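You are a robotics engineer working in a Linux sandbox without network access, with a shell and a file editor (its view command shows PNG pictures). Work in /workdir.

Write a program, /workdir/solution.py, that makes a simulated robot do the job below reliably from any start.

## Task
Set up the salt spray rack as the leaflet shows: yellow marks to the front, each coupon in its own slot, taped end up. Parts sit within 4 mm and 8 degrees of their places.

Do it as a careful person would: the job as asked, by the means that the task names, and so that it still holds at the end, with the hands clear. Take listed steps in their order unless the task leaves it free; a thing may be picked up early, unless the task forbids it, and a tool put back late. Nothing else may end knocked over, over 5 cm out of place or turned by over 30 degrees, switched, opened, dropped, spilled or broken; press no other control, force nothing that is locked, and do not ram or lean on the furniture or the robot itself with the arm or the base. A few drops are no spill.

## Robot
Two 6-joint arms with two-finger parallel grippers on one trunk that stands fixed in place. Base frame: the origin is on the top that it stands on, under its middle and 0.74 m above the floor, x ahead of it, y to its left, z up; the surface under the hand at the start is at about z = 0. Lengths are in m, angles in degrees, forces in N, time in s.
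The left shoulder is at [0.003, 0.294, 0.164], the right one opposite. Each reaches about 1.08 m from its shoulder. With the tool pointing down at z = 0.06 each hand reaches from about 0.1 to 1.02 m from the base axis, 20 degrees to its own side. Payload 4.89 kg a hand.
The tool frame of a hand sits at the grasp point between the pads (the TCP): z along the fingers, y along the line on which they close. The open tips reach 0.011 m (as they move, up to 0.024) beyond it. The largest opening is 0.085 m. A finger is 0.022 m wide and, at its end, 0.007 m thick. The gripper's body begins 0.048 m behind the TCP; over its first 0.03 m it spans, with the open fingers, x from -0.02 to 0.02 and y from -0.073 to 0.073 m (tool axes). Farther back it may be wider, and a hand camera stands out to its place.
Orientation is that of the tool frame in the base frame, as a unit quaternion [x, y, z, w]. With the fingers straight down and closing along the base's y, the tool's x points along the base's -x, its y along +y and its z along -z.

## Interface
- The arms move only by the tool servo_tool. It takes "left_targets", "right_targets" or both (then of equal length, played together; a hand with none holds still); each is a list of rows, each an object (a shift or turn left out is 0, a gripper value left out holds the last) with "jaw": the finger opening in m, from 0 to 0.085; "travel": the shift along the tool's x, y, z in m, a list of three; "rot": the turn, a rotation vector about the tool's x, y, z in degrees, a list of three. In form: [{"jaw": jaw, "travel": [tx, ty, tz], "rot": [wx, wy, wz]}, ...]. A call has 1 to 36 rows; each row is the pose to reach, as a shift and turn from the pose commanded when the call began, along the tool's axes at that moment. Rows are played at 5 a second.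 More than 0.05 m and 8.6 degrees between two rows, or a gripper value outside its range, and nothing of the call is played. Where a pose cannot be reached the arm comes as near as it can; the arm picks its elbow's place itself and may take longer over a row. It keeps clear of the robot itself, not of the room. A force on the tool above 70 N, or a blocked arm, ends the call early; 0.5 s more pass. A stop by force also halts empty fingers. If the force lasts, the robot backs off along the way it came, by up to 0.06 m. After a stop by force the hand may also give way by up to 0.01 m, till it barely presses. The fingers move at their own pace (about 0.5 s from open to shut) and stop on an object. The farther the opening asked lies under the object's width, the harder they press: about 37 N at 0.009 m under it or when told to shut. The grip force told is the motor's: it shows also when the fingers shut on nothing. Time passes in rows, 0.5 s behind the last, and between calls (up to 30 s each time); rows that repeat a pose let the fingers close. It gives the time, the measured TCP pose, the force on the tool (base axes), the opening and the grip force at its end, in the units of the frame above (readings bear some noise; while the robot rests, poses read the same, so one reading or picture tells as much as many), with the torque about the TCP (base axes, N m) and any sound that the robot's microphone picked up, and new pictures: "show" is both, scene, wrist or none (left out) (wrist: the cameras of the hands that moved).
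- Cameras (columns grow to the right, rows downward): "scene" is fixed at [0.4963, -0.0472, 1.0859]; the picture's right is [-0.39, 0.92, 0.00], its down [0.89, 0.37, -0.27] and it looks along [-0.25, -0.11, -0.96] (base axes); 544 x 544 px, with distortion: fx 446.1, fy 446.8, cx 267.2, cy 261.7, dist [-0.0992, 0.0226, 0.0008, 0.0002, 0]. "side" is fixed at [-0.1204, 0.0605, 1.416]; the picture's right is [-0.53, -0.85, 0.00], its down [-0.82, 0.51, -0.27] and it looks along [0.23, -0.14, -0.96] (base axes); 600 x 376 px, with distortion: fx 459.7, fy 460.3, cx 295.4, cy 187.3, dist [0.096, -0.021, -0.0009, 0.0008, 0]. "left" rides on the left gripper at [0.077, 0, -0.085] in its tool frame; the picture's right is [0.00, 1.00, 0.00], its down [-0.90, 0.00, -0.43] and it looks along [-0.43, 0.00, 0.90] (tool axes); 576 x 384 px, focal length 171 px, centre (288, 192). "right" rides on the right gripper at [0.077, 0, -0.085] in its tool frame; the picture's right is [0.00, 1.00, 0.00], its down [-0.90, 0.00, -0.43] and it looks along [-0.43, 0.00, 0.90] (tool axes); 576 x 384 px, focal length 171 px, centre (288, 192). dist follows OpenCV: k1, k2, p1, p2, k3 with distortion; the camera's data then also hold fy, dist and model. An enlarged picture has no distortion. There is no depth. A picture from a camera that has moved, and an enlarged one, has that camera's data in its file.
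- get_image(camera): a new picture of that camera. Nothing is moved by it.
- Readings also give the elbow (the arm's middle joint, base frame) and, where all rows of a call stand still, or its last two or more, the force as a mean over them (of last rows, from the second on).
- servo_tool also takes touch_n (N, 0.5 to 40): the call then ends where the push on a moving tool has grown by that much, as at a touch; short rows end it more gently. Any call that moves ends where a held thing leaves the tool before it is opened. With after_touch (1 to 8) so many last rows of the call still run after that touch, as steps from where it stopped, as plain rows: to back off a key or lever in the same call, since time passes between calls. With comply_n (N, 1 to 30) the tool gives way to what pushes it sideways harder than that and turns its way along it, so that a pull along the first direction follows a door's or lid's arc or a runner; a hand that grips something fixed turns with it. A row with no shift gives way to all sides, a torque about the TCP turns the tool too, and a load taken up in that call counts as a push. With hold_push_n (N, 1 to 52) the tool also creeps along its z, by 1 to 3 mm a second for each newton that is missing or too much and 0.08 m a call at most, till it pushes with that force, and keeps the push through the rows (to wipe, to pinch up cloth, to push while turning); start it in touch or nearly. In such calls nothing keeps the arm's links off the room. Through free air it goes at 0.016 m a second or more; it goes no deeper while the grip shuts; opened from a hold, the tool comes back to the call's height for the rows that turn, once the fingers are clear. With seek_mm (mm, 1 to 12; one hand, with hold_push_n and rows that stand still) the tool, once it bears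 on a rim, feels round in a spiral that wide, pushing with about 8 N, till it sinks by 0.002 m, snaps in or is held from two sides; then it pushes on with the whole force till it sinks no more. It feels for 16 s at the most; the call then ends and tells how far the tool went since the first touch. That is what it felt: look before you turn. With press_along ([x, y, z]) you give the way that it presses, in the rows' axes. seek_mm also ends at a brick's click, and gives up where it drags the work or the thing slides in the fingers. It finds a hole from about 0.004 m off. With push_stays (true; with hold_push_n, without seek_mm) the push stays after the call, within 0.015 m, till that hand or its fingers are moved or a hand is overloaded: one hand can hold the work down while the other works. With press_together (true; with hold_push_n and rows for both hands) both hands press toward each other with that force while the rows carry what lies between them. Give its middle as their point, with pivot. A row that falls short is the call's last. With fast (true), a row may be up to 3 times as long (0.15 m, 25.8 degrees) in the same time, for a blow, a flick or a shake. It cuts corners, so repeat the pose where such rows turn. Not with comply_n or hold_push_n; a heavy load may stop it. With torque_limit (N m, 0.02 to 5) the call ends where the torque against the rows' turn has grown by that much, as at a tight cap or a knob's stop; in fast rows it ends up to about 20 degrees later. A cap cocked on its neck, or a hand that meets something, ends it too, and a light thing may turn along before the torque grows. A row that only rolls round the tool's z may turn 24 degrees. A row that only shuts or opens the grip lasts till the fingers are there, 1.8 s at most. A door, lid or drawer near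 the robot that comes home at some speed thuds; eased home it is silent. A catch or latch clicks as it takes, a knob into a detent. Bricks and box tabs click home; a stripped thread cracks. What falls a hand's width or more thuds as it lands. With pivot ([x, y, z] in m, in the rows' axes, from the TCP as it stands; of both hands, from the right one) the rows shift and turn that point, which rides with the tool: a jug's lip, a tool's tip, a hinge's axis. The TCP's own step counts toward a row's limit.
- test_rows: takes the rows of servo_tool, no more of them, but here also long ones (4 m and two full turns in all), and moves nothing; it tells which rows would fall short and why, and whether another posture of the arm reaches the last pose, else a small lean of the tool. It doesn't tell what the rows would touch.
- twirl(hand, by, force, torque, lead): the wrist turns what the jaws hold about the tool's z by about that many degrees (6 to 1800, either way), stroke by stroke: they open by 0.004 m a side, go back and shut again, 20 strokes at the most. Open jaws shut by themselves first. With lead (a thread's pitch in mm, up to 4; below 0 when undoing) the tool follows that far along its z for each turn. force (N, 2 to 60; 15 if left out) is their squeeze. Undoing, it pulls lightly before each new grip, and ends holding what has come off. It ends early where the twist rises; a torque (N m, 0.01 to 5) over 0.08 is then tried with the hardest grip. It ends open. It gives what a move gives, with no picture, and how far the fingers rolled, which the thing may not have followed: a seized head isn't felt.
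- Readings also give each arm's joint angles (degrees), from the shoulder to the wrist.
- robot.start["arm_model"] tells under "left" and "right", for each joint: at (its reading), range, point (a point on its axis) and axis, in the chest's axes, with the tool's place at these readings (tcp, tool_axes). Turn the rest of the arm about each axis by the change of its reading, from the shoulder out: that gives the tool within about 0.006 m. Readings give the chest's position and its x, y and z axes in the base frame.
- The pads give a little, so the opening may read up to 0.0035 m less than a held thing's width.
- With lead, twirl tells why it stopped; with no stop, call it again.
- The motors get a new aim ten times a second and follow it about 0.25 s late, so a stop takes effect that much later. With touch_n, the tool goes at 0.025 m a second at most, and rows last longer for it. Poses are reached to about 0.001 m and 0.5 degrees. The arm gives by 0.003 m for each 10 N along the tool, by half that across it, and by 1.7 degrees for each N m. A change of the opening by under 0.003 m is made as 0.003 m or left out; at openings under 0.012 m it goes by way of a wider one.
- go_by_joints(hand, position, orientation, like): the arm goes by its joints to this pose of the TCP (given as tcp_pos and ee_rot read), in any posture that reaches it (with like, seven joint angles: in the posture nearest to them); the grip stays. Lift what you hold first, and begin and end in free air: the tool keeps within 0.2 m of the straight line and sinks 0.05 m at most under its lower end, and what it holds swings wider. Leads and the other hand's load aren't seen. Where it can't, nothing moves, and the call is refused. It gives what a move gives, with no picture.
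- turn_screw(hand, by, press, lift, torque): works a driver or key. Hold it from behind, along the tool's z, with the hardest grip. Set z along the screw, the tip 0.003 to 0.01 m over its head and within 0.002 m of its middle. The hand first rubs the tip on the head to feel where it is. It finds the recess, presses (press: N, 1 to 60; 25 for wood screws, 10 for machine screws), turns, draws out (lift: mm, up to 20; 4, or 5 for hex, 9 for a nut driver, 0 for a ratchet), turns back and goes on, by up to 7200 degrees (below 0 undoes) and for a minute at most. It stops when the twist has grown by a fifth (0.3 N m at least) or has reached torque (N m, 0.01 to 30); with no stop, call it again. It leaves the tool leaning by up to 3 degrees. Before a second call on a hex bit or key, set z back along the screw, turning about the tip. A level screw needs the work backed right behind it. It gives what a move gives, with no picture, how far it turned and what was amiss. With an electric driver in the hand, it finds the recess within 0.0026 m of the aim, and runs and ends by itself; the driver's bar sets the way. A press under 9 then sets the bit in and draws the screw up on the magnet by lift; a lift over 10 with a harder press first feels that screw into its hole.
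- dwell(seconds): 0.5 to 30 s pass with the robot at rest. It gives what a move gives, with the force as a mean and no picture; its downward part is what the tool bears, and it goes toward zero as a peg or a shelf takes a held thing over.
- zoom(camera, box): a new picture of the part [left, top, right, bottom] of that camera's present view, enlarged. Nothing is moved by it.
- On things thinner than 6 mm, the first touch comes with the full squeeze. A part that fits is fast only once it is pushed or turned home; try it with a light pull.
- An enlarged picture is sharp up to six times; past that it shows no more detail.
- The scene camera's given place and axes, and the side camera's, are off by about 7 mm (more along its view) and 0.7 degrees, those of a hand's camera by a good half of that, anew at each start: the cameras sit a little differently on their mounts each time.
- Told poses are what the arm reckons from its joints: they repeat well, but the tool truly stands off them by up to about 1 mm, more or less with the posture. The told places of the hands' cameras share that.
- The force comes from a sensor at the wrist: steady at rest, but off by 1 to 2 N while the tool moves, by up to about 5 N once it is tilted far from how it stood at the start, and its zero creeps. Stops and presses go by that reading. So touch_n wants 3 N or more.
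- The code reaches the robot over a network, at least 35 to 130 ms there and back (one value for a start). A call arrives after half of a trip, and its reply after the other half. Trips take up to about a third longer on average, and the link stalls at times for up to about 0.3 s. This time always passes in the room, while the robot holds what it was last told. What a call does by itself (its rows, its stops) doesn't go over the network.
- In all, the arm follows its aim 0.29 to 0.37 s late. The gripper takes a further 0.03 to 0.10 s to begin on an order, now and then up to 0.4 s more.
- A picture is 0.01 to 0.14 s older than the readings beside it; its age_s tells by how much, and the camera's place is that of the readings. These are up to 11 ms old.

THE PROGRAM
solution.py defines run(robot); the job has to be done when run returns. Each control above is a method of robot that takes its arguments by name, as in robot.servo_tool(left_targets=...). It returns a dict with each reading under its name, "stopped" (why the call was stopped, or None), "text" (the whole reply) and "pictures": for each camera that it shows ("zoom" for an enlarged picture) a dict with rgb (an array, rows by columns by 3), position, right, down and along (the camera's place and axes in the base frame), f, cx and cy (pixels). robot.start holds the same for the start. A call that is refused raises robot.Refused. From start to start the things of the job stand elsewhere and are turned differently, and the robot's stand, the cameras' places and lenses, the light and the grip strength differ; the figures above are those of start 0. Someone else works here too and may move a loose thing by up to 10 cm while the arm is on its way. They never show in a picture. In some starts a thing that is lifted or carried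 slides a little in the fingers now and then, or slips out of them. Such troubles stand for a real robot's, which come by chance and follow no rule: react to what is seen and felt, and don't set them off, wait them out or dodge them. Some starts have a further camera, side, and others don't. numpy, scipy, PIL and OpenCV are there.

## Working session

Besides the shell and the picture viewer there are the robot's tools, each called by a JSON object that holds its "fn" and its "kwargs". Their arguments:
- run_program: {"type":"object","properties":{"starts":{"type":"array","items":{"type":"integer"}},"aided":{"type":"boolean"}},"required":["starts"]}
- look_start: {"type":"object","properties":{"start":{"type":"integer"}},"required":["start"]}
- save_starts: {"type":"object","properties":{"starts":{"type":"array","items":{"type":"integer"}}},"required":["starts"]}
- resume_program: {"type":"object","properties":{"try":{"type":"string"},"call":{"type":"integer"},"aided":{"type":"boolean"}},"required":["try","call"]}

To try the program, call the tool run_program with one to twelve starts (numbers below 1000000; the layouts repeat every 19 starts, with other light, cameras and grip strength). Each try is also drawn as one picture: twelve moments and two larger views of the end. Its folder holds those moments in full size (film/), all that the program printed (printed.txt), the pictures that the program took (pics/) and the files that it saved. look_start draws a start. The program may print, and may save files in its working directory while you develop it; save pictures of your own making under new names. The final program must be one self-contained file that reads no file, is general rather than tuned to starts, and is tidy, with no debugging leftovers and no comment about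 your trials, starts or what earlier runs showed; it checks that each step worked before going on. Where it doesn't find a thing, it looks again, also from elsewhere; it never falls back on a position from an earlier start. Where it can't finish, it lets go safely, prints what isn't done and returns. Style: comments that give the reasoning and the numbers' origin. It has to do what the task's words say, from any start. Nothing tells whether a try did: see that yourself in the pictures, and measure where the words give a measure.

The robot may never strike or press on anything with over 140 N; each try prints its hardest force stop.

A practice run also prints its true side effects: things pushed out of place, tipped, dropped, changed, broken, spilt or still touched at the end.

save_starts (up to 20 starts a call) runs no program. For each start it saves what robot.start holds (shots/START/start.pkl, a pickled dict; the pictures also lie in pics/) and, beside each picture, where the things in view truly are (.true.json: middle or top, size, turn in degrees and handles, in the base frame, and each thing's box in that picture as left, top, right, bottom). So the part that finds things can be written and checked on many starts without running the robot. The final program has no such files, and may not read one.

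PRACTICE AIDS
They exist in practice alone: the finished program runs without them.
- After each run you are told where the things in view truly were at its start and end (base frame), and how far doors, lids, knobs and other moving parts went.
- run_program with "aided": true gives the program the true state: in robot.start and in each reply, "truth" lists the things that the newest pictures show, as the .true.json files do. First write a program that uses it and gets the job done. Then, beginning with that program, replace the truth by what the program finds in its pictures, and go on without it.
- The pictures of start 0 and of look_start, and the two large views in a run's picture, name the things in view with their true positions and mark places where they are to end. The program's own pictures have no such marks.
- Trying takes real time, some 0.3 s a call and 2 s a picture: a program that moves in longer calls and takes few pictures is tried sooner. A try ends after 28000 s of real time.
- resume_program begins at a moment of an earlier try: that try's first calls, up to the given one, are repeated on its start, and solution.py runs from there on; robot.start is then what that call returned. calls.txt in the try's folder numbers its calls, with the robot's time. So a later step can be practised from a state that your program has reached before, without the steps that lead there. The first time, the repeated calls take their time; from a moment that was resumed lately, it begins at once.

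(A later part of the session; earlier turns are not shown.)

View /workdir/v/a.png

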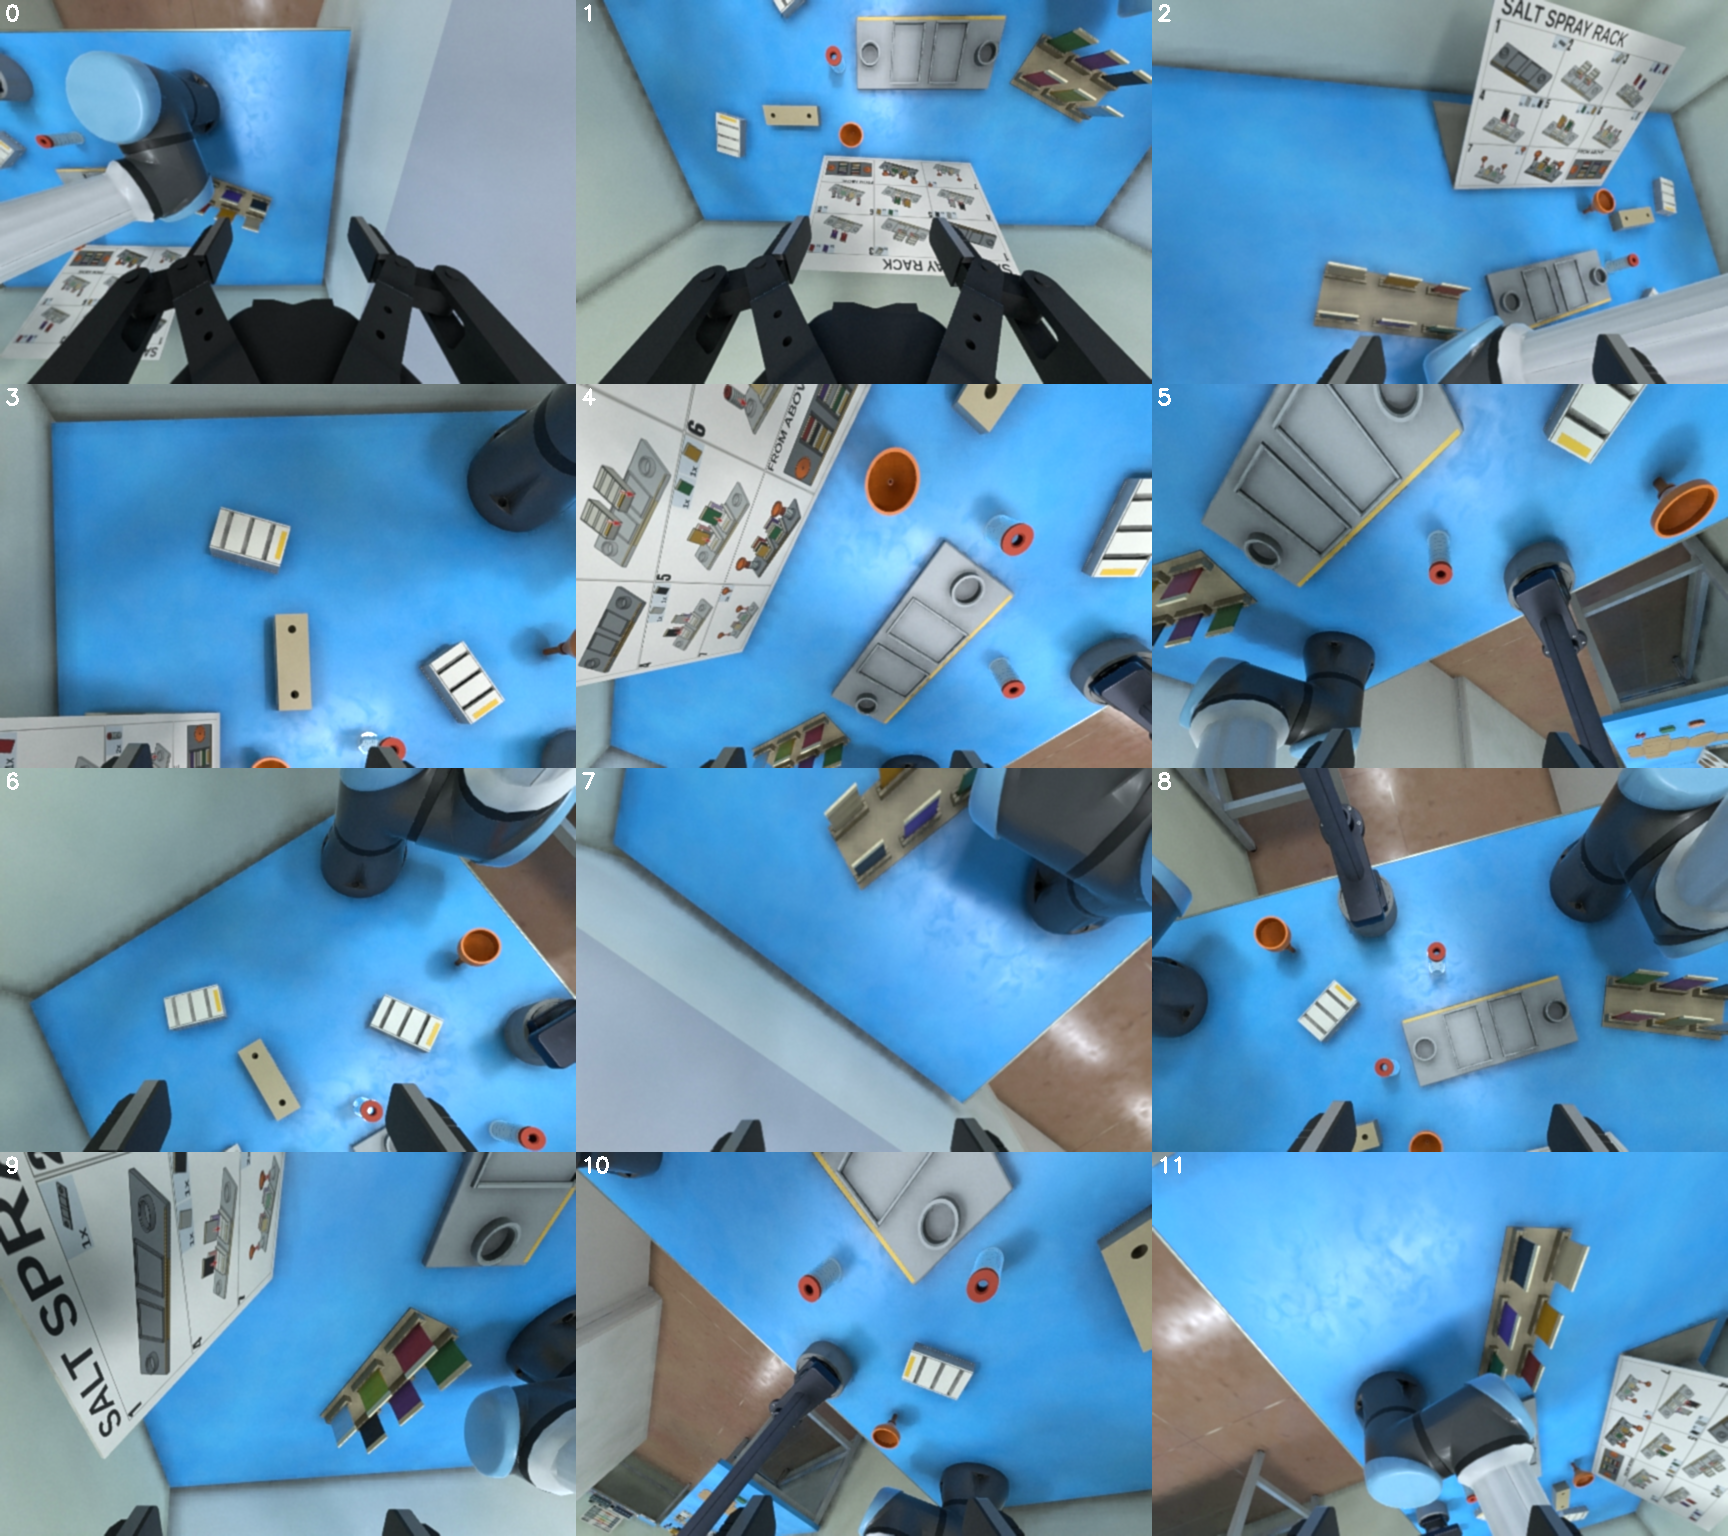

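```bash
cd /workdir && cat src/60_views.py src/65_search.py src/33_paints.py
```

```text
# ------------------------------------------------------------------ pictures
# A hand's camera in its tool frame (x right, y down, z ahead), as told.
MOUNT = pose((0.077, 0, -0.085), np.array([[0, 1, 0], [-0.9026, 0, -0.4305], [-0.4305, 0, 0.9026]]).T)
# The table and the top of the base in the light that PAINTS are given for.
TABLE_RGB, BASE_RGB = np.array([52.0, 122.0, 175.0]), np.array([100.0, 111.0, 117.0])


class Camera:
    """What has been found out about a camera: how it truly sits, and its colour cast."""

    def __init__(self, picture):
        self.f, self.centre = picture["f"], np.array([picture["cx"], picture["cy"]])
        self.size = np.array(picture["rgb"].shape[1::-1])
        self.error, self.gain, self.blues, self.whitened = np.eye(4), np.ones(3), [], False

    def part(self, points, margin):
        """The box to enlarge, 3.5 times at most, for points given in the camera's frame."""
        half = middle = self.size / 2
        if points is not None:
            depth = np.maximum(points[:, 2:], 0.03)
            low, high = (np.clip(extreme(self.centre + self.f * (points[:, :2] + side * margin) / depth, 0), 0, self.size)
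                         for extreme, side in ((np.min, -1), (np.max, 1)))
            half = half * np.clip(np.max((high - low) / self.size), 1 / 3.5, 1)
            middle = np.clip((low + high) / 2, half, self.size - half)
        return [int(round(v)) for v in (*(middle - half), *(middle + half))]

    def balance(self, picture):
        """Sets the gains so that the table, which fills much of a picture from high up, has its usual blue."""
        rgb = picture["rgb"][::4, ::4].reshape(-1, 3).astype(float)
        red, blue, bright = colour(rgb).T
        table = (red < -0.4) & (blue > 0.1) & (bright > 4)
        if table.sum() > 100 and not self.whitened:
            self.blues.append(np.median(rgb[table], 0))
            self.gain = TABLE_RGB / np.median(self.blues, 0)

    def whiten(self, views, base, solids):
        """Sets the hue for good by the base's grey top, for glare makes the table paler than it is."""
        top = (base.look.spot_normal[:, 2] > 0.9) & (base.look.spot_paint == PAINT_NAMES.index("grey"))
        X, greys = apply(base.T, base.look.spot[top]), []
        for view in views:
            if view.camera is self:
                greys += list(view.at(view.rgb, view.project(X[view.sees(X, solids)])) / view.gain)
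        if len(greys) > 50:
            hue = BASE_RGB / np.median(greys, 0).clip(1)
            self.gain, self.whitened = hue * self.gain[1] / hue[1], True


class View:
    """A picture with its camera's pose and the solids of the robot that may be in it."""

    def __init__(self, picture, camera, tool, robot):
        self.camera, self.robot, self.f, self.gain = camera, robot, picture["f"], camera.gain
        axes = np.column_stack([picture[k] for k in ("right", "down", "along")])
        self.told = pose((tool @ MOUNT)[:3, 3], Rotation.from_matrix(axes).as_matrix())
        self.centre = np.array([picture["cx"], picture["cy"]]) - 0.5
        rgb = picture["rgb"] * self.gain
        self.rgb = cv2.GaussianBlur(rgb.astype(np.float32), (0, 0), 0.8)
        self.last = np.array(rgb.shape[1::-1]) - 1
        self.code = (np.minimum(self.rgb, 255).astype(np.int32) // 4) @ np.array([4096, 64, 1], np.int32)

    @property
    def T(self):
        return self.told @ self.camera.error

    def project(self, X):
        d = apply(inv(self.T), X)
        return self.centre + self.f * d[..., :2] / np.maximum(d[..., 2:], 1e-4)

    def shows(self, uv, margin=3):
        return np.all((uv > margin) & (uv < self.last - margin), -1)

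    def at(self, image, uv):
        u, v = np.moveaxis(np.clip(uv + 0.5, 0, self.last).astype(int), -1, 0)
        return image[v, u]

    def likeness(self, paint, uv):
        return LIKENESS[paint, self.at(self.code, uv)]

    def rays(self, uv):
        return apply(self.T, np.insert((uv - self.centre) / self.f, 2, 1, -1)) - self.T[:3, 3]

    def cover(self, X):
        """The pixels (every second one) inside the outline of the points X, or next to it."""
        mask = np.zeros(self.code[::2, ::2].shape, np.uint8)
        if len(X):
            cv2.fillConvexPoly(mask, cv2.convexHull(np.clip(self.project(X) / 2, -1e4, 1e4).round().astype(np.int32)), 1)
        return cv2.dilate(mask, None) > 0

    @cached_property
    def unblocked(self):
        """The pixels in which the robot is not before the table, worked out for every eighth."""
        u, v = np.meshgrid(np.arange(3.5, self.last[0], 8), np.arange(3.5, self.last[1], 8))
        ray, eye = self.rays(np.column_stack([u.ravel(), v.ravel()])), self.T[:3, 3]
        X = eye + ray * (eye[2] / np.maximum(-ray[:, 2:], 0.05))
        seen = (self.sees(X, []) & (ray[:, 2] < -0.05)).reshape(u.shape).astype(np.uint8)
        return cv2.resize(seen, self.code.shape[::-1], interpolation=cv2.INTER_NEAREST) > 0

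    def sees(self, X, solids):
        """Which points lie in the picture with neither the solids nor the robot before them."""
        seen, eye = self.shows(self.project(X)), self.T[:3, 3]
        if seen.any():
            middle = X[seen].mean(0)
            spread = norm(X[seen] - middle).max()
            for s in solids + self.robot:
                t = np.clip((s.T[:3, 3] - eye) @ (middle - eye) / np.sum((middle - eye) ** 2), 0, 1)
                if norm(eye + t * (middle - eye) - s.T[:3, 3]) < norm(s.reach) * (1 + spread / norm(middle - eye)) + t * spread:
                    seen &= ~s.blocks(eye, X)
        return seen


# ------------------------------------------------------------------ fitting a thing to its edges
PEAKS = 4


class Edges:
    """A thing's edge points in one view, each with the picture's edges within `reach` (m) of it."""

    def __init__(self, view, look, T, solids, reach):
        eye = view.T[:3, 3]
        i, outward, crease = look.outline(apply(inv(T), eye))
        seen = view.sees(apply(T, look.rim[i]), solids + [s.moved(T) for s in look.solids])
        i, outward, self.crease = i[seen], outward[seen], crease[seen]
        self.view, self.X = view, apply(T, look.rim[i])
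        if not len(i):
            return
        uv = view.project(self.X)
        along = unit(view.project(apply(T, look.rim[i] + 1e-5 * look.tangent[i])) - uv)
        out = along[:, ::-1] * [1, -1]
        out *= np.sign(np.sum(out * (view.project(apply(T, look.rim[i] + 1e-5 * outward)) - uv), 1))[:, None]
        # How the point moves along `out` in the picture (px) for a shift in the room (m).
        self.rate = np.column_stack([np.sum(out * (view.project(self.X + d) - uv), 1) / 1e-5 for d in 1e-5 * np.eye(3)])
        self.scale = view.f / norm(self.X - eye)
        wide = int(min(reach * self.scale.mean(), 60)) + 4
        steps = np.arange(-wide, wide + 1)
        line = uv[:, None] + steps[:, None] * out[:, None]
        rgb = np.mean([cv2.remap(view.rgb, (line + k * along[:, None]).astype(np.float32), None, cv2.INTER_LINEAR,
                                 borderMode=cv2.BORDER_REPLICATE) for k in (-1.5, 0, 1.5)], 0)
        # A change of hue counts for more than one of brightness, which shadows make as well.
        change = rgb[:, 2:] - rgb[:, :-2]
        change = norm(change - 0.6 * change.mean(-1, keepdims=True))
        a, b, c = change[:, :-2], change[:, 1:-1], change[:, 2:]
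        inside, outside = (view.likeness(look.rim_paint[i, None], line[:, 2:-2] + k * out[:, None]) for k in (-2.2, 2.2))
        merit = (b >= a) * (b > c) * b * b / (b * b + 4 ** 2) * (0.3 + 0.7 * inside)
        merit *= np.where(self.crease[:, None], 0.4, 1 - 0.4 * outside) * view.shows(line[:, 2:-2], 2)
        offset = steps[2:-2] + 0.5 * (a - c) / np.minimum(a - 2 * b + c, -1e-6)
        best = np.argsort(-merit, 1)[:, :PEAKS]
        self.offset, self.merit = np.take_along_axis(offset, best, 1), np.take_along_axis(merit, best, 1)
        self.full = np.where(self.crease, 0.4, 1.0)

    def slopes(self, F):
        """The points' moves in the picture for small shifts and turns along and about the axes of F."""
        return np.hstack([self.rate @ F[:3, :3], np.cross(self.X - F[:3, 3], self.rate) @ F[:3, :3]])


def slack(shifts, turns):
    """How far a pose may be off along (mm) and about (degrees) the three axes."""
    return np.concatenate([np.array(shifts) / 1000, np.radians(turns)])


def align(edges, J, reach, tries):
    """The unknowns z (in units of their slack) that lay most edge points on edges; J is px per unit.

    Each try draws the points to the edges near them, in a range that narrows to a
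    pixel; several tries keep a line from settling on its neighbour."""
    offset, merit, scale = (np.concatenate([getattr(e, k) for e in edges]) for k in ("offset", "merit", "scale"))
    rng = np.random.default_rng(0)
    z = rng.normal(size=(tries, J.shape[1]))
    z *= np.minimum(1, rng.uniform(0, 0.7 * reach, tries) / (np.std(z @ J.T / scale, 1) + 1e-9))[:, None]
    z[0] = 0
    for width in np.geomspace(0.35 * reach, 0.00025, 9):
        sigma = np.hypot(width * scale, 0.8)
        miss = offset - (z @ J.T)[..., None]
        near = merit * np.exp(-0.5 * (miss / sigma[:, None]) ** 2)
        # Neighbouring points share their errors, so ten of them count as one.
        weight = 0.1 / (near.sum(-1) + 0.2) / sigma ** 2
        H = (J.T * (weight * near.sum(-1))[:, None]) @ J + np.eye(J.shape[1])
        z += np.linalg.solve(H, ((weight * np.sum(near * miss, -1)) @ J - 0.3 * z)[..., None])[..., 0]
    return z[np.argmax(near.max(-1).sum(-1) - 0.5 * np.sum(z * z, 1))]


def fit(look, T, views, solids, play, axes=None, reach=0.008):
    """The pose near T that suits the views best; `play` is the slack about `axes` (default: its own)."""
    while True:
        edges = [e for e in (Edges(v, look, T, solids, reach) for v in views) if len(e.X)]
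        if not edges:
            return T
        F = T @ shift(*look.centre) if axes is None else axes
        z = align(edges, np.vstack([e.slopes(F) for e in edges]) * play, reach, 24 if reach > 0.002 else 1)
        T = F @ small(z * play) @ inv(F) @ T
        if reach < 0.002:
            return T
        reach /= 2.5


def colours(look, T, view, solids):
    """For each point on a thing's faces: how squarely the view shows it, and how well its colour suits.

    Seen at under 15 degrees a face only mirrors what is behind it, so it does not count."""
    X = apply(T, look.spot)
    facing = np.sum(look.spot_normal @ T[:3, :3].T * unit(view.T[:3, 3] - X), 1)
    facing *= (facing > 0.25) & view.sees(X, solids + [s.moved(T) for s in look.solids])
    return facing, view.likeness(look.spot_paint, view.project(X))


def agreement(look, T, views, solids):
    """How much of the thing is in view, and the shares of its edges and colours that are found there."""
    found = due = painted = spots = 0
    for view in views:
        e = Edges(view, look, T, solids, 0.001)
        if len(e.X):
            sigma = np.hypot(0.0005 * e.scale, 1)[:, None]
            found += np.sum(np.max(e.merit * np.exp(-0.5 * (e.offset / sigma) ** 2), 1))
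            due += e.full.sum()
        facing, suits = colours(look, T, view, solids)
        painted += facing @ suits
        spots += facing.sum()
    return due, found / max(due, 1), painted / max(spots, 1)


STANDING = slack((8, 8, 0), (0, 0, 5))
# The task gives the hand cameras' error as about 4 mm and 0.4 degrees.
MOUNT_SLACK = slack((5, 5, 5), (0.5, 0.5, 0.5))


def calibrate(things, views, hiding):
    """Fits the places of standing things and the cameras' errors together.

    A camera's error turns with its hand while the things stay, so views from
    different sides tell the two apart."""
    cameras = list({id(v.camera): v.camera for v in views}.values())
    for reach in (0.016, 0.008, 0.004, 0.002, 0.001):
        edges, rows = [], []
        for i, thing in enumerate(things):
            for view in views:
                e = Edges(view, thing.look, thing.T, hiding(thing), reach)
                if len(e.X):
                    J = np.zeros((len(e.X), len(things) + len(cameras), 6))
                    J[:, i] = e.slopes(thing.T) * STANDING
                    J[:, len(things) + cameras.index(view.camera)] = -e.slopes(view.T) * MOUNT_SLACK
                    edges.append(e)
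                    rows.append(J.reshape(len(J), -1))
        if not edges:
            return
        z = align(edges, np.vstack(rows), reach, 1).reshape(-1, 6)
        for thing, step in zip(things, z):
            thing.T = thing.T @ small(step * STANDING)
        for camera, step in zip(cameras, z[len(things):]):
            camera.error = camera.error @ small(step * MOUNT_SLACK)


# ------------------------------------------------------------------ finding things
TABLE = PAINT_NAMES.index("table")


def table_extent(views):
    """The blue top's near, far, right and left edge. Walls stand on the last three."""
    x, y = np.meshgrid(np.arange(-0.4, 1.1, 0.005), np.arange(-1.2, 1.2, 0.005), indexing="ij")
    blue = seen = 0
    for view in views:
        uv = view.project(np.stack([x, y, 0 * x], -1))
        clear = view.shows(uv) & view.at(view.unblocked, uv)
        seen, blue = seen + clear, blue + clear * (view.likeness(TABLE, uv) > 0.5)
    top = cv2.morphologyEx((blue > 0.4 * seen).astype(np.uint8), cv2.MORPH_OPEN, np.ones((5, 5)))
    # A row or column belongs to the table if 15 cm of it are blue.
    rows, columns = x[top.sum(1) >= 30, 0], y[0, top.sum(0) >= 30]
    if not (len(rows) and len(columns)):
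        raise Trouble("the table top is not in view")
    # Whatever is hidden, it reaches at least round the feet of mast and arms.
    return np.array([min(rows.min(), -0.05), rows.max(), min(columns.min(), -0.52), max(columns.max(), 0.52)])


class Clues:
    """Where a view has colours of `look` that neither the table nor a known thing accounts for."""

    def __init__(self, view, look, known, table):
        self.view, self.look = view, look
        code = view.code[::2, ::2]
        top = np.stack(np.meshgrid(np.linspace(*table[:2], 30), np.linspace(*table[2:], 30), 0), -1).reshape(-1, 3)
        usable = view.unblocked[::2, ::2] & view.cover(top[apply(inv(view.T), top)[:, 2] > 0.02])
        new = 1 - LIKENESS[TABLE, code]
        for thing in known:
            if not view.shows(view.project(apply(thing.T, thing.look.spot))).any():
                continue
            if thing.kind is LEAFLET:  # its drawings show every part
                usable &= ~view.cover(apply(thing.T, [*thing.look.corners, (-0.21, 0.097, 0), (0.21, 0.097, 0)]))
                continue
            for block in thing.look.blocks:
                inside = view.cover(apply(thing.T, np.vstack([block.low, block.top])))
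                new[inside] *= 1 - LIKENESS[PAINT_NAMES.index(block.paint), code[inside]]
        # A pixel speaks for the thing if it has its colour and is new, and against it if it has not.
        paints, self.layer = np.unique(look.spot_paint, return_inverse=True)
        like = np.array([LIKENESS[paint, code] for paint in paints])
        self.maps = np.pad(usable * (like * (new - 0.15) - 0.45 * (1 - like)), ((0, 0), (1, 1), (1, 1)))
        lens = np.array([[view.f, 0, view.centre[0] + 3], [0, view.f, view.centre[1] + 3], [0, 0, 2]])
        self.onto_maps = lens @ inv(view.T)[:3]

    def gain(self, T, spots):
        """The clues that the thing would cover in each of the poses T, judged by its first so many points."""
        P, N = self.look.spot[:spots], self.look.spot_normal[:spots]
        u, v, w = (self.onto_maps @ T).astype(np.float32).transpose(1, 0, 2) @ np.insert(P, 3, 1, 1).T.astype(np.float32)
        w = np.maximum(w, 0.1)
        u, v = ((a / w).clip(0, n - 1).astype(np.int32) for a, n in zip((u, v), self.maps.shape[:0:-1]))
        eye = np.einsum("ki,kij->kj", self.view.T[:3, 3] - T[:, :3, 3], T[:, :3, :3])
        area = np.maximum(eye @ N.T - np.sum(P * N, 1), 0).astype(np.float32) / (w * w * w)
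        return np.mean(area * self.maps[self.layer[:spots], v, u], 1)


def turns(vectors):
    T = np.tile(np.eye(4), (len(vectors), 1, 1))
    T[:, :3, :3] = Rotation.from_rotvec(vectors).as_matrix()
    return T


def candidates(look, clues, area, lie, rng):
    """Poses whose colours suit the clues, with their gains, best first; `lie` is how it lies, or None for anyhow.

    Random poses all over `area` are sifted with ever more points of the thing,
    and the best of them climb on by random steps."""
    def best(T, spots, n):
        # No one patch of the table gets more than a fifth of the places: it may only look alike.
        T = T[np.argsort(-sum(c.gain(T, spots) for c in clues))[:10 * n]]
        patches = np.floor((T[:, :2, :3] @ look.centre + T[:, :2, 3]) / (2 * look.size)) @ (1, 1000)
        rank = np.zeros(len(T))
        for patch in set(patches):
            rank[patches == patch] = np.arange(np.sum(patches == patch))
        return T[rank < n / 5][:n]

    def lowest(T):
        return np.min(T[:, 2, :3] @ look.corners[::1 + len(look.corners) // 50].T + T[:, 2, 3:], 1)

    near, far, right, left = area
    anyhow = lie is None
    n = int(np.clip((far - near) * (left - right) * (3e5 if anyhow else 4e4), 3000, 1.5e5))
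    T = turns(rng.uniform(0, 2 * np.pi, (n, 1)) * UP) @ (turns(rng.normal(size=(n, 3)) * 1.5) if anyhow else lie)
    T[:, 2, 3] += rng.exponential(0.012, n) * anyhow - lowest(T)
    T[:, :2, 3] = rng.uniform((near, right), (far, left), (n, 2)) - T[:, :2, :3] @ look.centre
    T = best(best(T, 24, 2000), 120, 60 if anyhow else 30)
    free = np.array([1] * 6 if anyhow else [1, 1, 0, 0, 0, 1])
    for size in np.geomspace(0.5, 0.03, 14 if anyhow else 9):
        step = rng.normal(size=(len(T) * 24, 6)) * free * size * rng.uniform(0.2, 1, (len(T) * 24, 1))
        step[::24] = 0
        step[1::24], step[2::24], step[3::24] = np.pi * np.eye(6)[3:] * free  # end for end
        tried = np.repeat(T, 24, 0) @ shift(*look.centre)
        middles = tried[:, :3, 3] + step[:, :3] * look.size * 0.6
        tried = turns(step[:, 3:]) @ tried
        tried[:, :3, 3] = middles - tried[:, :3, :3] @ look.centre
        tried[:, 2, 3] -= np.minimum(lowest(tried), 0)
        gain = sum(c.gain(tried, 200) for c in clues).reshape(-1, 24)
        order = np.argsort(-gain.max(1))[:max(30, int(0.85 * len(T)))]
        T, gain = tried.reshape(-1, 24, 4, 4)[order, gain.argmax(1)[order]], gain.max(1)[order]
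    return zip(gain, T)


# ------------------------------------------------------------------ colours
# A colour is log(red / green), log(blue / green) and log(brightness) after white balance.
# Each paint is a few clusters (middle, spread) measured in pictures: its own colour,
# and that of faces which mirror the blue table or have their light from it.
PAINTS = {
    "table": [((-0.76, 0.34, 4.7), (0.11, 0.045, 0.3)), ((-0.53, 0.29, 4.95), (0.07, 0.035, 0.2))],
    "grey": [((-0.07, 0.03, 4.6), (0.045, 0.04, 0.35))],
    "white": [((-0.04, -0.02, 5.0), (0.045, 0.04, 0.25)), ((-0.2, 0.11, 4.6), (0.06, 0.05, 0.25))],
    "shade": [((-0.05, -0.03, 4.2), (0.045, 0.04, 0.45)), ((-0.18, 0.07, 4.1), (0.05, 0.04, 0.3))],
    "beige": [((0.03, -0.17, 4.5), (0.045, 0.05, 0.38))],
    "tape": [((-0.01, -0.15, 4.9), (0.045, 0.045, 0.25)), ((-0.07, -0.08, 4.65), (0.05, 0.045, 0.2)),
             ((-0.17, -0.02, 4.3), (0.06, 0.05, 0.17)), ((-0.06, -0.14, 3.9), (0.045, 0.03, 0.2))],
    "yellow": [((0.12, -0.8, 4.75), (0.06, 0.2, 0.22)), ((-0.07, -0.6, 4.3), (0.06, 0.15, 0.2))],
    "orange": [((0.63, -0.83, 3.95), (0.1, 0.18, 0.36)), ((0.35, -0.3, 4.3), (0.09, 0.12, 0.3))],
    "cap": [((0.73, -0.18, 4.0), (0.14, 0.09, 0.36))],
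    "clear": [((-0.42, 0.24, 4.83), (0.08, 0.045, 0.2)), ((-0.2, 0.11, 4.83), (0.08, 0.05, 0.25))],
    "red": [((0.7, -0.1, 3.95), (0.15, 0.12, 0.3))],
    "purple": [((0.16, 0.6, 4.1), (0.08, 0.13, 0.3))],
    "black": [((-0.27, 0.19, 3.6), (0.1, 0.07, 0.2)), ((-0.04, -0.04, 3.6), (0.06, 0.08, 0.2)),
              ((-0.65, 0.32, 3.4), (0.1, 0.06, 0.17))],
    "nickel": [((-0.3, 0.19, 4.5), (0.1, 0.06, 0.2)), ((-0.02, -0.07, 4.6), (0.05, 0.06, 0.25)),
               ((-0.62, 0.32, 4.45), (0.07, 0.03, 0.07))],
    "brass": [((0.21, -0.95, 4.15), (0.06, 0.2, 0.3)), ((-0.1, -0.54, 4.05), (0.09, 0.08, 0.22)),
              ((-0.42, -0.6, 4.1), (0.08, 0.06, 0.2))],
    "green": [((-0.66, -0.23, 3.95), (0.17, 0.09, 0.3))],
}
FINISHES = ("red", "purple", "black", "nickel", "brass", "green")
PAINTS["finish"] = [cluster for paint in FINISHES for cluster in PAINTS[paint]]
PAINT_NAMES = list(PAINTS)


def colour(rgb):
    v = np.log(rgb + 10.0)
    return np.stack([v[..., 0] - v[..., 1], v[..., 2] - v[..., 1], v.mean(-1)], -1)


def likeness_table():
    """For each paint, how well each of 64^3 colours goes with it (1 to 0; a half at 3 spreads)."""
    c = colour(np.stack(np.meshgrid(*[np.arange(64) * 4 + 2.0] * 3, indexing="ij"), -1).reshape(-1, 3))
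    off = [np.min([norm((c - mean) / spread) for mean, spread in paint], 0) for paint in PAINTS.values()]
    return (1 / (1 + (np.array(off) / 3) ** 6)).astype(np.float32)


LIKENESS = likeness_table()
```

```bash
cd /workdir; ls; wc -l src/*.py; cat mk.sh; cat src/70_scene.py
```

```text
E12r.pkl
aid1.py
an.sh
chk.py
chk2.py
chk3.py
chk4.py
col1.py
dbg1.py
dbg2.py
dbg3.py
dev.py
devtail.py
e1.py
e1fit.pkl
e2.py
e3.py
e4.py
e4b.py
e5.py
ed.py
exp_common.py
f2.py
f3.py
f4.py
fake.py
fd.py
feas.py
fitdims.py
gd.py
gs.py
gs2.py
hb.pkl
hb.py
hb2.py
hb3.py
hb4.py
lay.py
lf.py
lg.sh
looks_tmp.py
mk.sh
mont.py
nr.py
nr2.py
paints.pkl
pf.py
pf2.py
pics
rb.pkl
rb.py
rb2.py
rb3.py
runs
see.py
see2.py
shots
solution.py
src
src_old
src_v2
src_v3
start0
sv.py
t1.py
t10.py
t11.py
t12.py
t13.py
t14.py
t15.py
t16.py
t2.py
t3.py
t4.py
t5.py
t6.py
t7.py
t8.py
t9.pkl
t9.py
tab.py
tables.pkl
tb.py
v
vd.py
wb.py
why.py
why2.py
    87 src/10_geom.py
    73 src/20_kin.py
   141 src/30_solids.py
    46 src/33_paints.py
    83 src/35_looks.py
   162 src/40_parts.py
    80 src/50_arms.py
   167 src/55_plan.py
   250 src/60_views.py
   103 src/65_search.py
   211 src/70_scene.py
   238 src/75_body.py
   195 src/80_planner.py
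   418 src/90_job.py
  2254 total
#!/bin/bash
# mk.sh [extra files]: builds solution.py
cd /workdir && cat src/*.py "$@" > solution.py && python3 -c "import ast;ast.parse(open('solution.py').read())" && wc -l solution.py


# ------------------------------------------------------------------ what is where
# How far a thing may be from where it is thought to be: as it stood or in its seat (about
# upright axes), after a fall (about its own) and between the pads (about the tool's).
AT_REST = slack((3, 3, 0.5), (1.5, 1.5, 3))
CAPTIVE = slack((0.8, 0.8, 0), (0, 0, 0.8))
ANYHOW = slack((5, 5, 5), (8, 8, 8))
SEATED = slack((1.5, 1.5, 0.7), (1, 1, 1))
SLIDING = slack((6, 0.7, 0.7), (0.7, 0.7, 0.7))
SWINGING = slack((7, 7, 1), (2, 2, 6))
ADRIFT = slack((3, 3, 3), (0, 0, 0))  # what the two hands' cameras may differ by
# A score is the share of a thing's edges times that of its colours which the views bear out.
# Close views give about 0.5 to 0.8 where it is and under 0.2 where it is not; far ones less.
LIKELY, SURE = 0.13, 0.3
# Of its edges alone a thing has over 0.32 borne out where it is, and mostly under 0.2 where it is not.
IN_PLACE = 0.27
Match = namedtuple("Match", "score T edges shown")
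MARKS = [PAINT_NAMES.index(paint) for paint in ("yellow", "tape", "cap")]


def offset(kind, A, B):
    """How far apart two poses of a thing are, for all that one can see: (m at its middle, degrees)."""
    far = norm(apply(A, kind.look.centre) - apply(B, kind.look.centre))
    if kind.round:
        return far, angle(A[:3, 2], B[:3, 2])
    return far, min(gap(A @ a, B)[1] for a in kind.alike)


def within(kind, A, B, far, turned):
    return bool(np.all(np.less(offset(kind, A, B), (far, turned))))


class Scene:
    """The things on the table, as the pictures have shown them."""

    def __init__(self):
        kinds = (LEAFLET, BASE, FULL_STAND, REST, COMB, COMB, FUNNEL, FUNNEL, COLLECTOR, COLLECTOR, *COUPONS)
        self.things = [Thing(kind) for kind in kinds]
        self.leaflet, self.base, self.stand, self.rest = self.things[:4]
        self.parts = self.things[4:]
        self.table = None
        self.rng = np.random.default_rng(0)

    def known(self, *but):
        return [t for t in self.things if t.known and t not in but]

    def lost(self):
        return [t for t in self.things if not t.known]

    def hiding(self, thing):
        return [s.moved(t.T) for t in self.known(thing) for s in t.look.solids]

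    def obstacles(self, *but):
        return [s for t in self.things if t.T is not None and t not in but for s in t.solids()]

    def put(self, thing, T):
        # A round thing's x axis is kept level, so that level grasps are among its turns.
        if thing.kind.round:
            T = frame(T[:3, 3], T[:3, 2], np.cross(UP, T[:3, 2]) if abs(T[2, 2]) < 0.98 else (1, 0, 0))
        thing.T, thing.known = T, True

    def match(self, thing, T, views, play, axes=None, reach=0.008):
        """The best fit near T, with its score, its share of edges alone and how many edge points the views show."""
        hiding = self.hiding(thing)
        if play is None or (thing not in self.parts and play is not ADRIFT):
            play, axes = STANDING, pose(apply(T, thing.look.centre))
        T = fit(thing.look, T, views, hiding, play, axes, reach)
        shown, edges, colours = agreement(thing.look, T, views, hiding)
        share = edges * min(shown / 25, 1)
        return Match(share * colours, T, share, shown)

    def best(self, thing, starts, views, play, axes=None, reach=0.008):
        return max((self.match(thing, T, views, play, axes, reach) for T in starts), key=lambda m: m.score)[:2]

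    def refit(self, thing, views, play=AT_REST):
        """Brings a thing's pose up to date if the views bear it out; tells whether they do.

        Lines that run side by side are easily mistaken, so it stays near its pose unless one farther off is clearly better.
        If it was at rest and its edges are still there, its colours matter little: they change with what it mirrors."""
        near, far = (self.match(thing, thing.T, views, play, pose(thing.middle()), reach) for reach in (0.002, 0.008))
        best = far if far.score > 1.2 * near.score else near
        settled = thing not in self.parts or (play is AT_REST and near.edges > IN_PLACE + 0.08)
        if best.score < (LIKELY if settled else SURE):
            return False
        self.put(thing, best.T)
        return True

    def confirm(self, thing, T, views):
        """Fits a holder that can only be close to T; tells whether it may be there, for others often hide most of it."""
        match = self.match(thing, T, views, CAPTIVE, pose(apply(T, thing.look.centre)), 0.002)
        self.put(thing, match.T if match.score >= LIKELY else T)
        return match.score >= LIKELY or match.shown < 50

    def tell_ends(self, thing, views):
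        """Turns a thing end for end, about any of its axes, if the views have its mark elsewhere.

        A mark counts for a pose where it is seen, and against it where it ought to be."""
        look, hiding = thing.look, self.hiding(thing)
        mark = np.isin(look.spot_paint, MARKS)

        def evidence(T):
            return sum(facing[mark] @ (suits[mark] - 0.3) for facing, suits in (colours(look, T, v, hiding) for v in views))

        axes = "xyz" if thing in self.parts else "z"
        turned = max((thing.T @ shift(*look.centre) @ turn(axis, 180) @ shift(*-look.centre) for axis in axes), key=evidence)
        if evidence(turned) > evidence(thing.T) + 0.5:
            self.put(thing, turned)

    def exposed(self, thing, T, views):
        """Whether the views show the thing's faces; a coupon seen along its plane has under 12 points in view."""
        return sum(colours(thing.look, T, view, self.hiding(thing))[0].sum() for view in views) > 18

    def refit_held(self, thing, tool, views):
        """The pose of a held thing, or None if it is not seen.

        Most likely it sits as it did; it may have slid down between the pads, and least
        likely it has swung about them. Each score is weighed by that."""
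        axes = frame(tool[:3, 3], tool[:3, 1], -UP)
        slid = [pose(far * axes[:3, 0]) @ thing.T for far in (0, 0.008, 0.016, 0.024, -0.008)]
        tries = [(1, slid[:1], 0 * SEATED), (0.92, slid[:1], SEATED), (0.85, slid, SLIDING)]
        tries += [(0.72 - abs(swing) / 200, [axes @ turn("z", swing) @ inv(axes) @ T for T in slid], SWINGING)
                  for swing in (0, -15, 15, -30, 30, -45, 45)]
        most, best = LIKELY, None
        for weight, starts, play in tries:
            if most < 0.75 * weight:
                score, T = self.best(thing, starts, views, play, axes, 0.003 if len(starts) == 1 else 0.008)
                if score * weight > most and (play is not SWINGING or score > SURE and self.exposed(thing, T, views)):
                    most, best = score * weight, T
        return best

    def anchor(self, view, thing):
        """Shifts a view so that it shows a thing just where that is held to be."""
        score, T = self.best(thing, [thing.T], [view], ADRIFT, pose(thing.middle()))
        if score >= LIKELY:
            view.told = thing.T @ inv(T) @ view.told

    def review(self, views, X):
        """Marks the things near the point X as lost that the views show not to be there."""
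        for thing in [t for t in self.known() if norm(t.middle()[:2] - X[:2]) < 0.2 + t.look.size]:
            near = self.match(thing, thing.T, views, AT_REST, pose(thing.middle()), 0.002)
            if near.shown >= 50 and near.edges < IN_PLACE:
                far = self.match(thing, thing.T, views, AT_REST, pose(thing.middle()))
                thing.known = far.score >= SURE and within(thing.kind, far.T, thing.T, 0.008, 10)

    def possible(self, thing, T):
        """Whether a thing could be at T: between the walls, and in no other thing deeper than its seat lets it."""
        P = apply(T, thing.look.spot[:60])
        _, far, right, left = self.table
        beyond = np.max([P[:, 0] - far, P[:, 1] - left, right - P[:, 1]], 0)
        if beyond.max() > 0.03 or beyond.mean() > 0.005:
            return False
        for other_thing in self.known(thing):
            inside = np.min([s.distance(P) for s in other_thing.solids()], 0) < 0.001
            if inside.mean() > (0.55 if thing in self.parts and other_thing.kind is not thing.kind else 0.2):
                return False
        return True

    def find(self, thing, views, area, hints=(), tumbled=False, least=LIKELY, not_at=()):
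        """Searches the views for a thing: colours and hints say roughly where it may be, edges settle it."""
        def admitted(T):
            X = apply(T, thing.look.centre)
            in_view = any(view.shows(view.project(X)) for view in views)
            return in_view and all(norm(X - wrong) > 0.02 for wrong in not_at) and self.possible(thing, T)

        if not views:
            return False
        clues = [Clues(view, thing.look, self.known(thing), self.table) for view in views]
        found = [self.match(thing, T, views, ANYHOW) for T in hints]
        starts = []
        for lie in [*thing.kind.lies, None] if tumbled and thing in self.parts else [np.eye(4)]:
            own = []
            for gain, T in candidates(thing.look, clues, area, lie, self.rng):
                if len(own) < 6 and not any(within(thing.kind, T, old, 0.2 * thing.look.size, 12) for _, old, _ in own):
                    own.append((gain, T, ANYHOW if lie is None else None))
            starts += own
        enough = max(0, 0.4 * max(start[0] for start in starts))
        found += [self.match(thing, T, views, play, reach=0.012 + 0.04 * thing.look.size) for gain, T, play in starts if gain > enough]
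        found = [match for match in found if match.score >= least and admitted(match.T)]
        if found:
            self.put(thing, max(found, key=lambda match: match.score).T)
        return bool(found)

    def take_stock(self, views):
        """Finds all but the coupons, and with that how the cameras truly sit.

        Till they are set right all scores are low, so the things that are hardest to mistake come first."""
        others = (LEAFLET, BASE, FULL_STAND, REST, COMB, FUNNEL, COLLECTOR)
        for kinds, least in (((FUNNEL,), 0.08), ((LEAFLET, BASE), LIKELY), (others, 0.2), (others, 0.25)):
            things = [thing for thing in self.things if thing.kind in kinds]
            for thing in things:
                thing.known = thing.known and self.match(thing, thing.T, views, None).score >= least
            for thing in things:
                if not thing.known and not self.find(thing, views, self.table, least=least):
                    thing.T = None
            calibrate(self.known(), views, self.hiding)

    def vacant_holders(self):
        return [T for T in self.stand.T @ HOLDERS if all(norm(t.T[:3, 3] - T[:3, 3]) > 0.01 for t in self.known())]

    def sort_coupons(self, views):
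        """Tells by their colours which coupon stands in which holder of the stand."""
        self.stand.kind = STAND
        coupons, spots = [t for t in self.things if t.kind in COUPONS], list(self.stand.T @ HOLDERS)
        hiding = [self.hiding(None) + [s.moved(beside) for beside in spots if beside is not T for s in COUPONS[0].solids]
                  for T in spots]
        suits = [[agreement(t.look, T, views, solids)[2] for T, solids in zip(spots, hiding)] for t in coupons]
        for i, j in zip(*linear_sum_assignment(suits, maximize=True)):
            self.put(coupons[i], spots[j])
        for coupon in coupons:
            coupon.known = self.refit(coupon, views)
```

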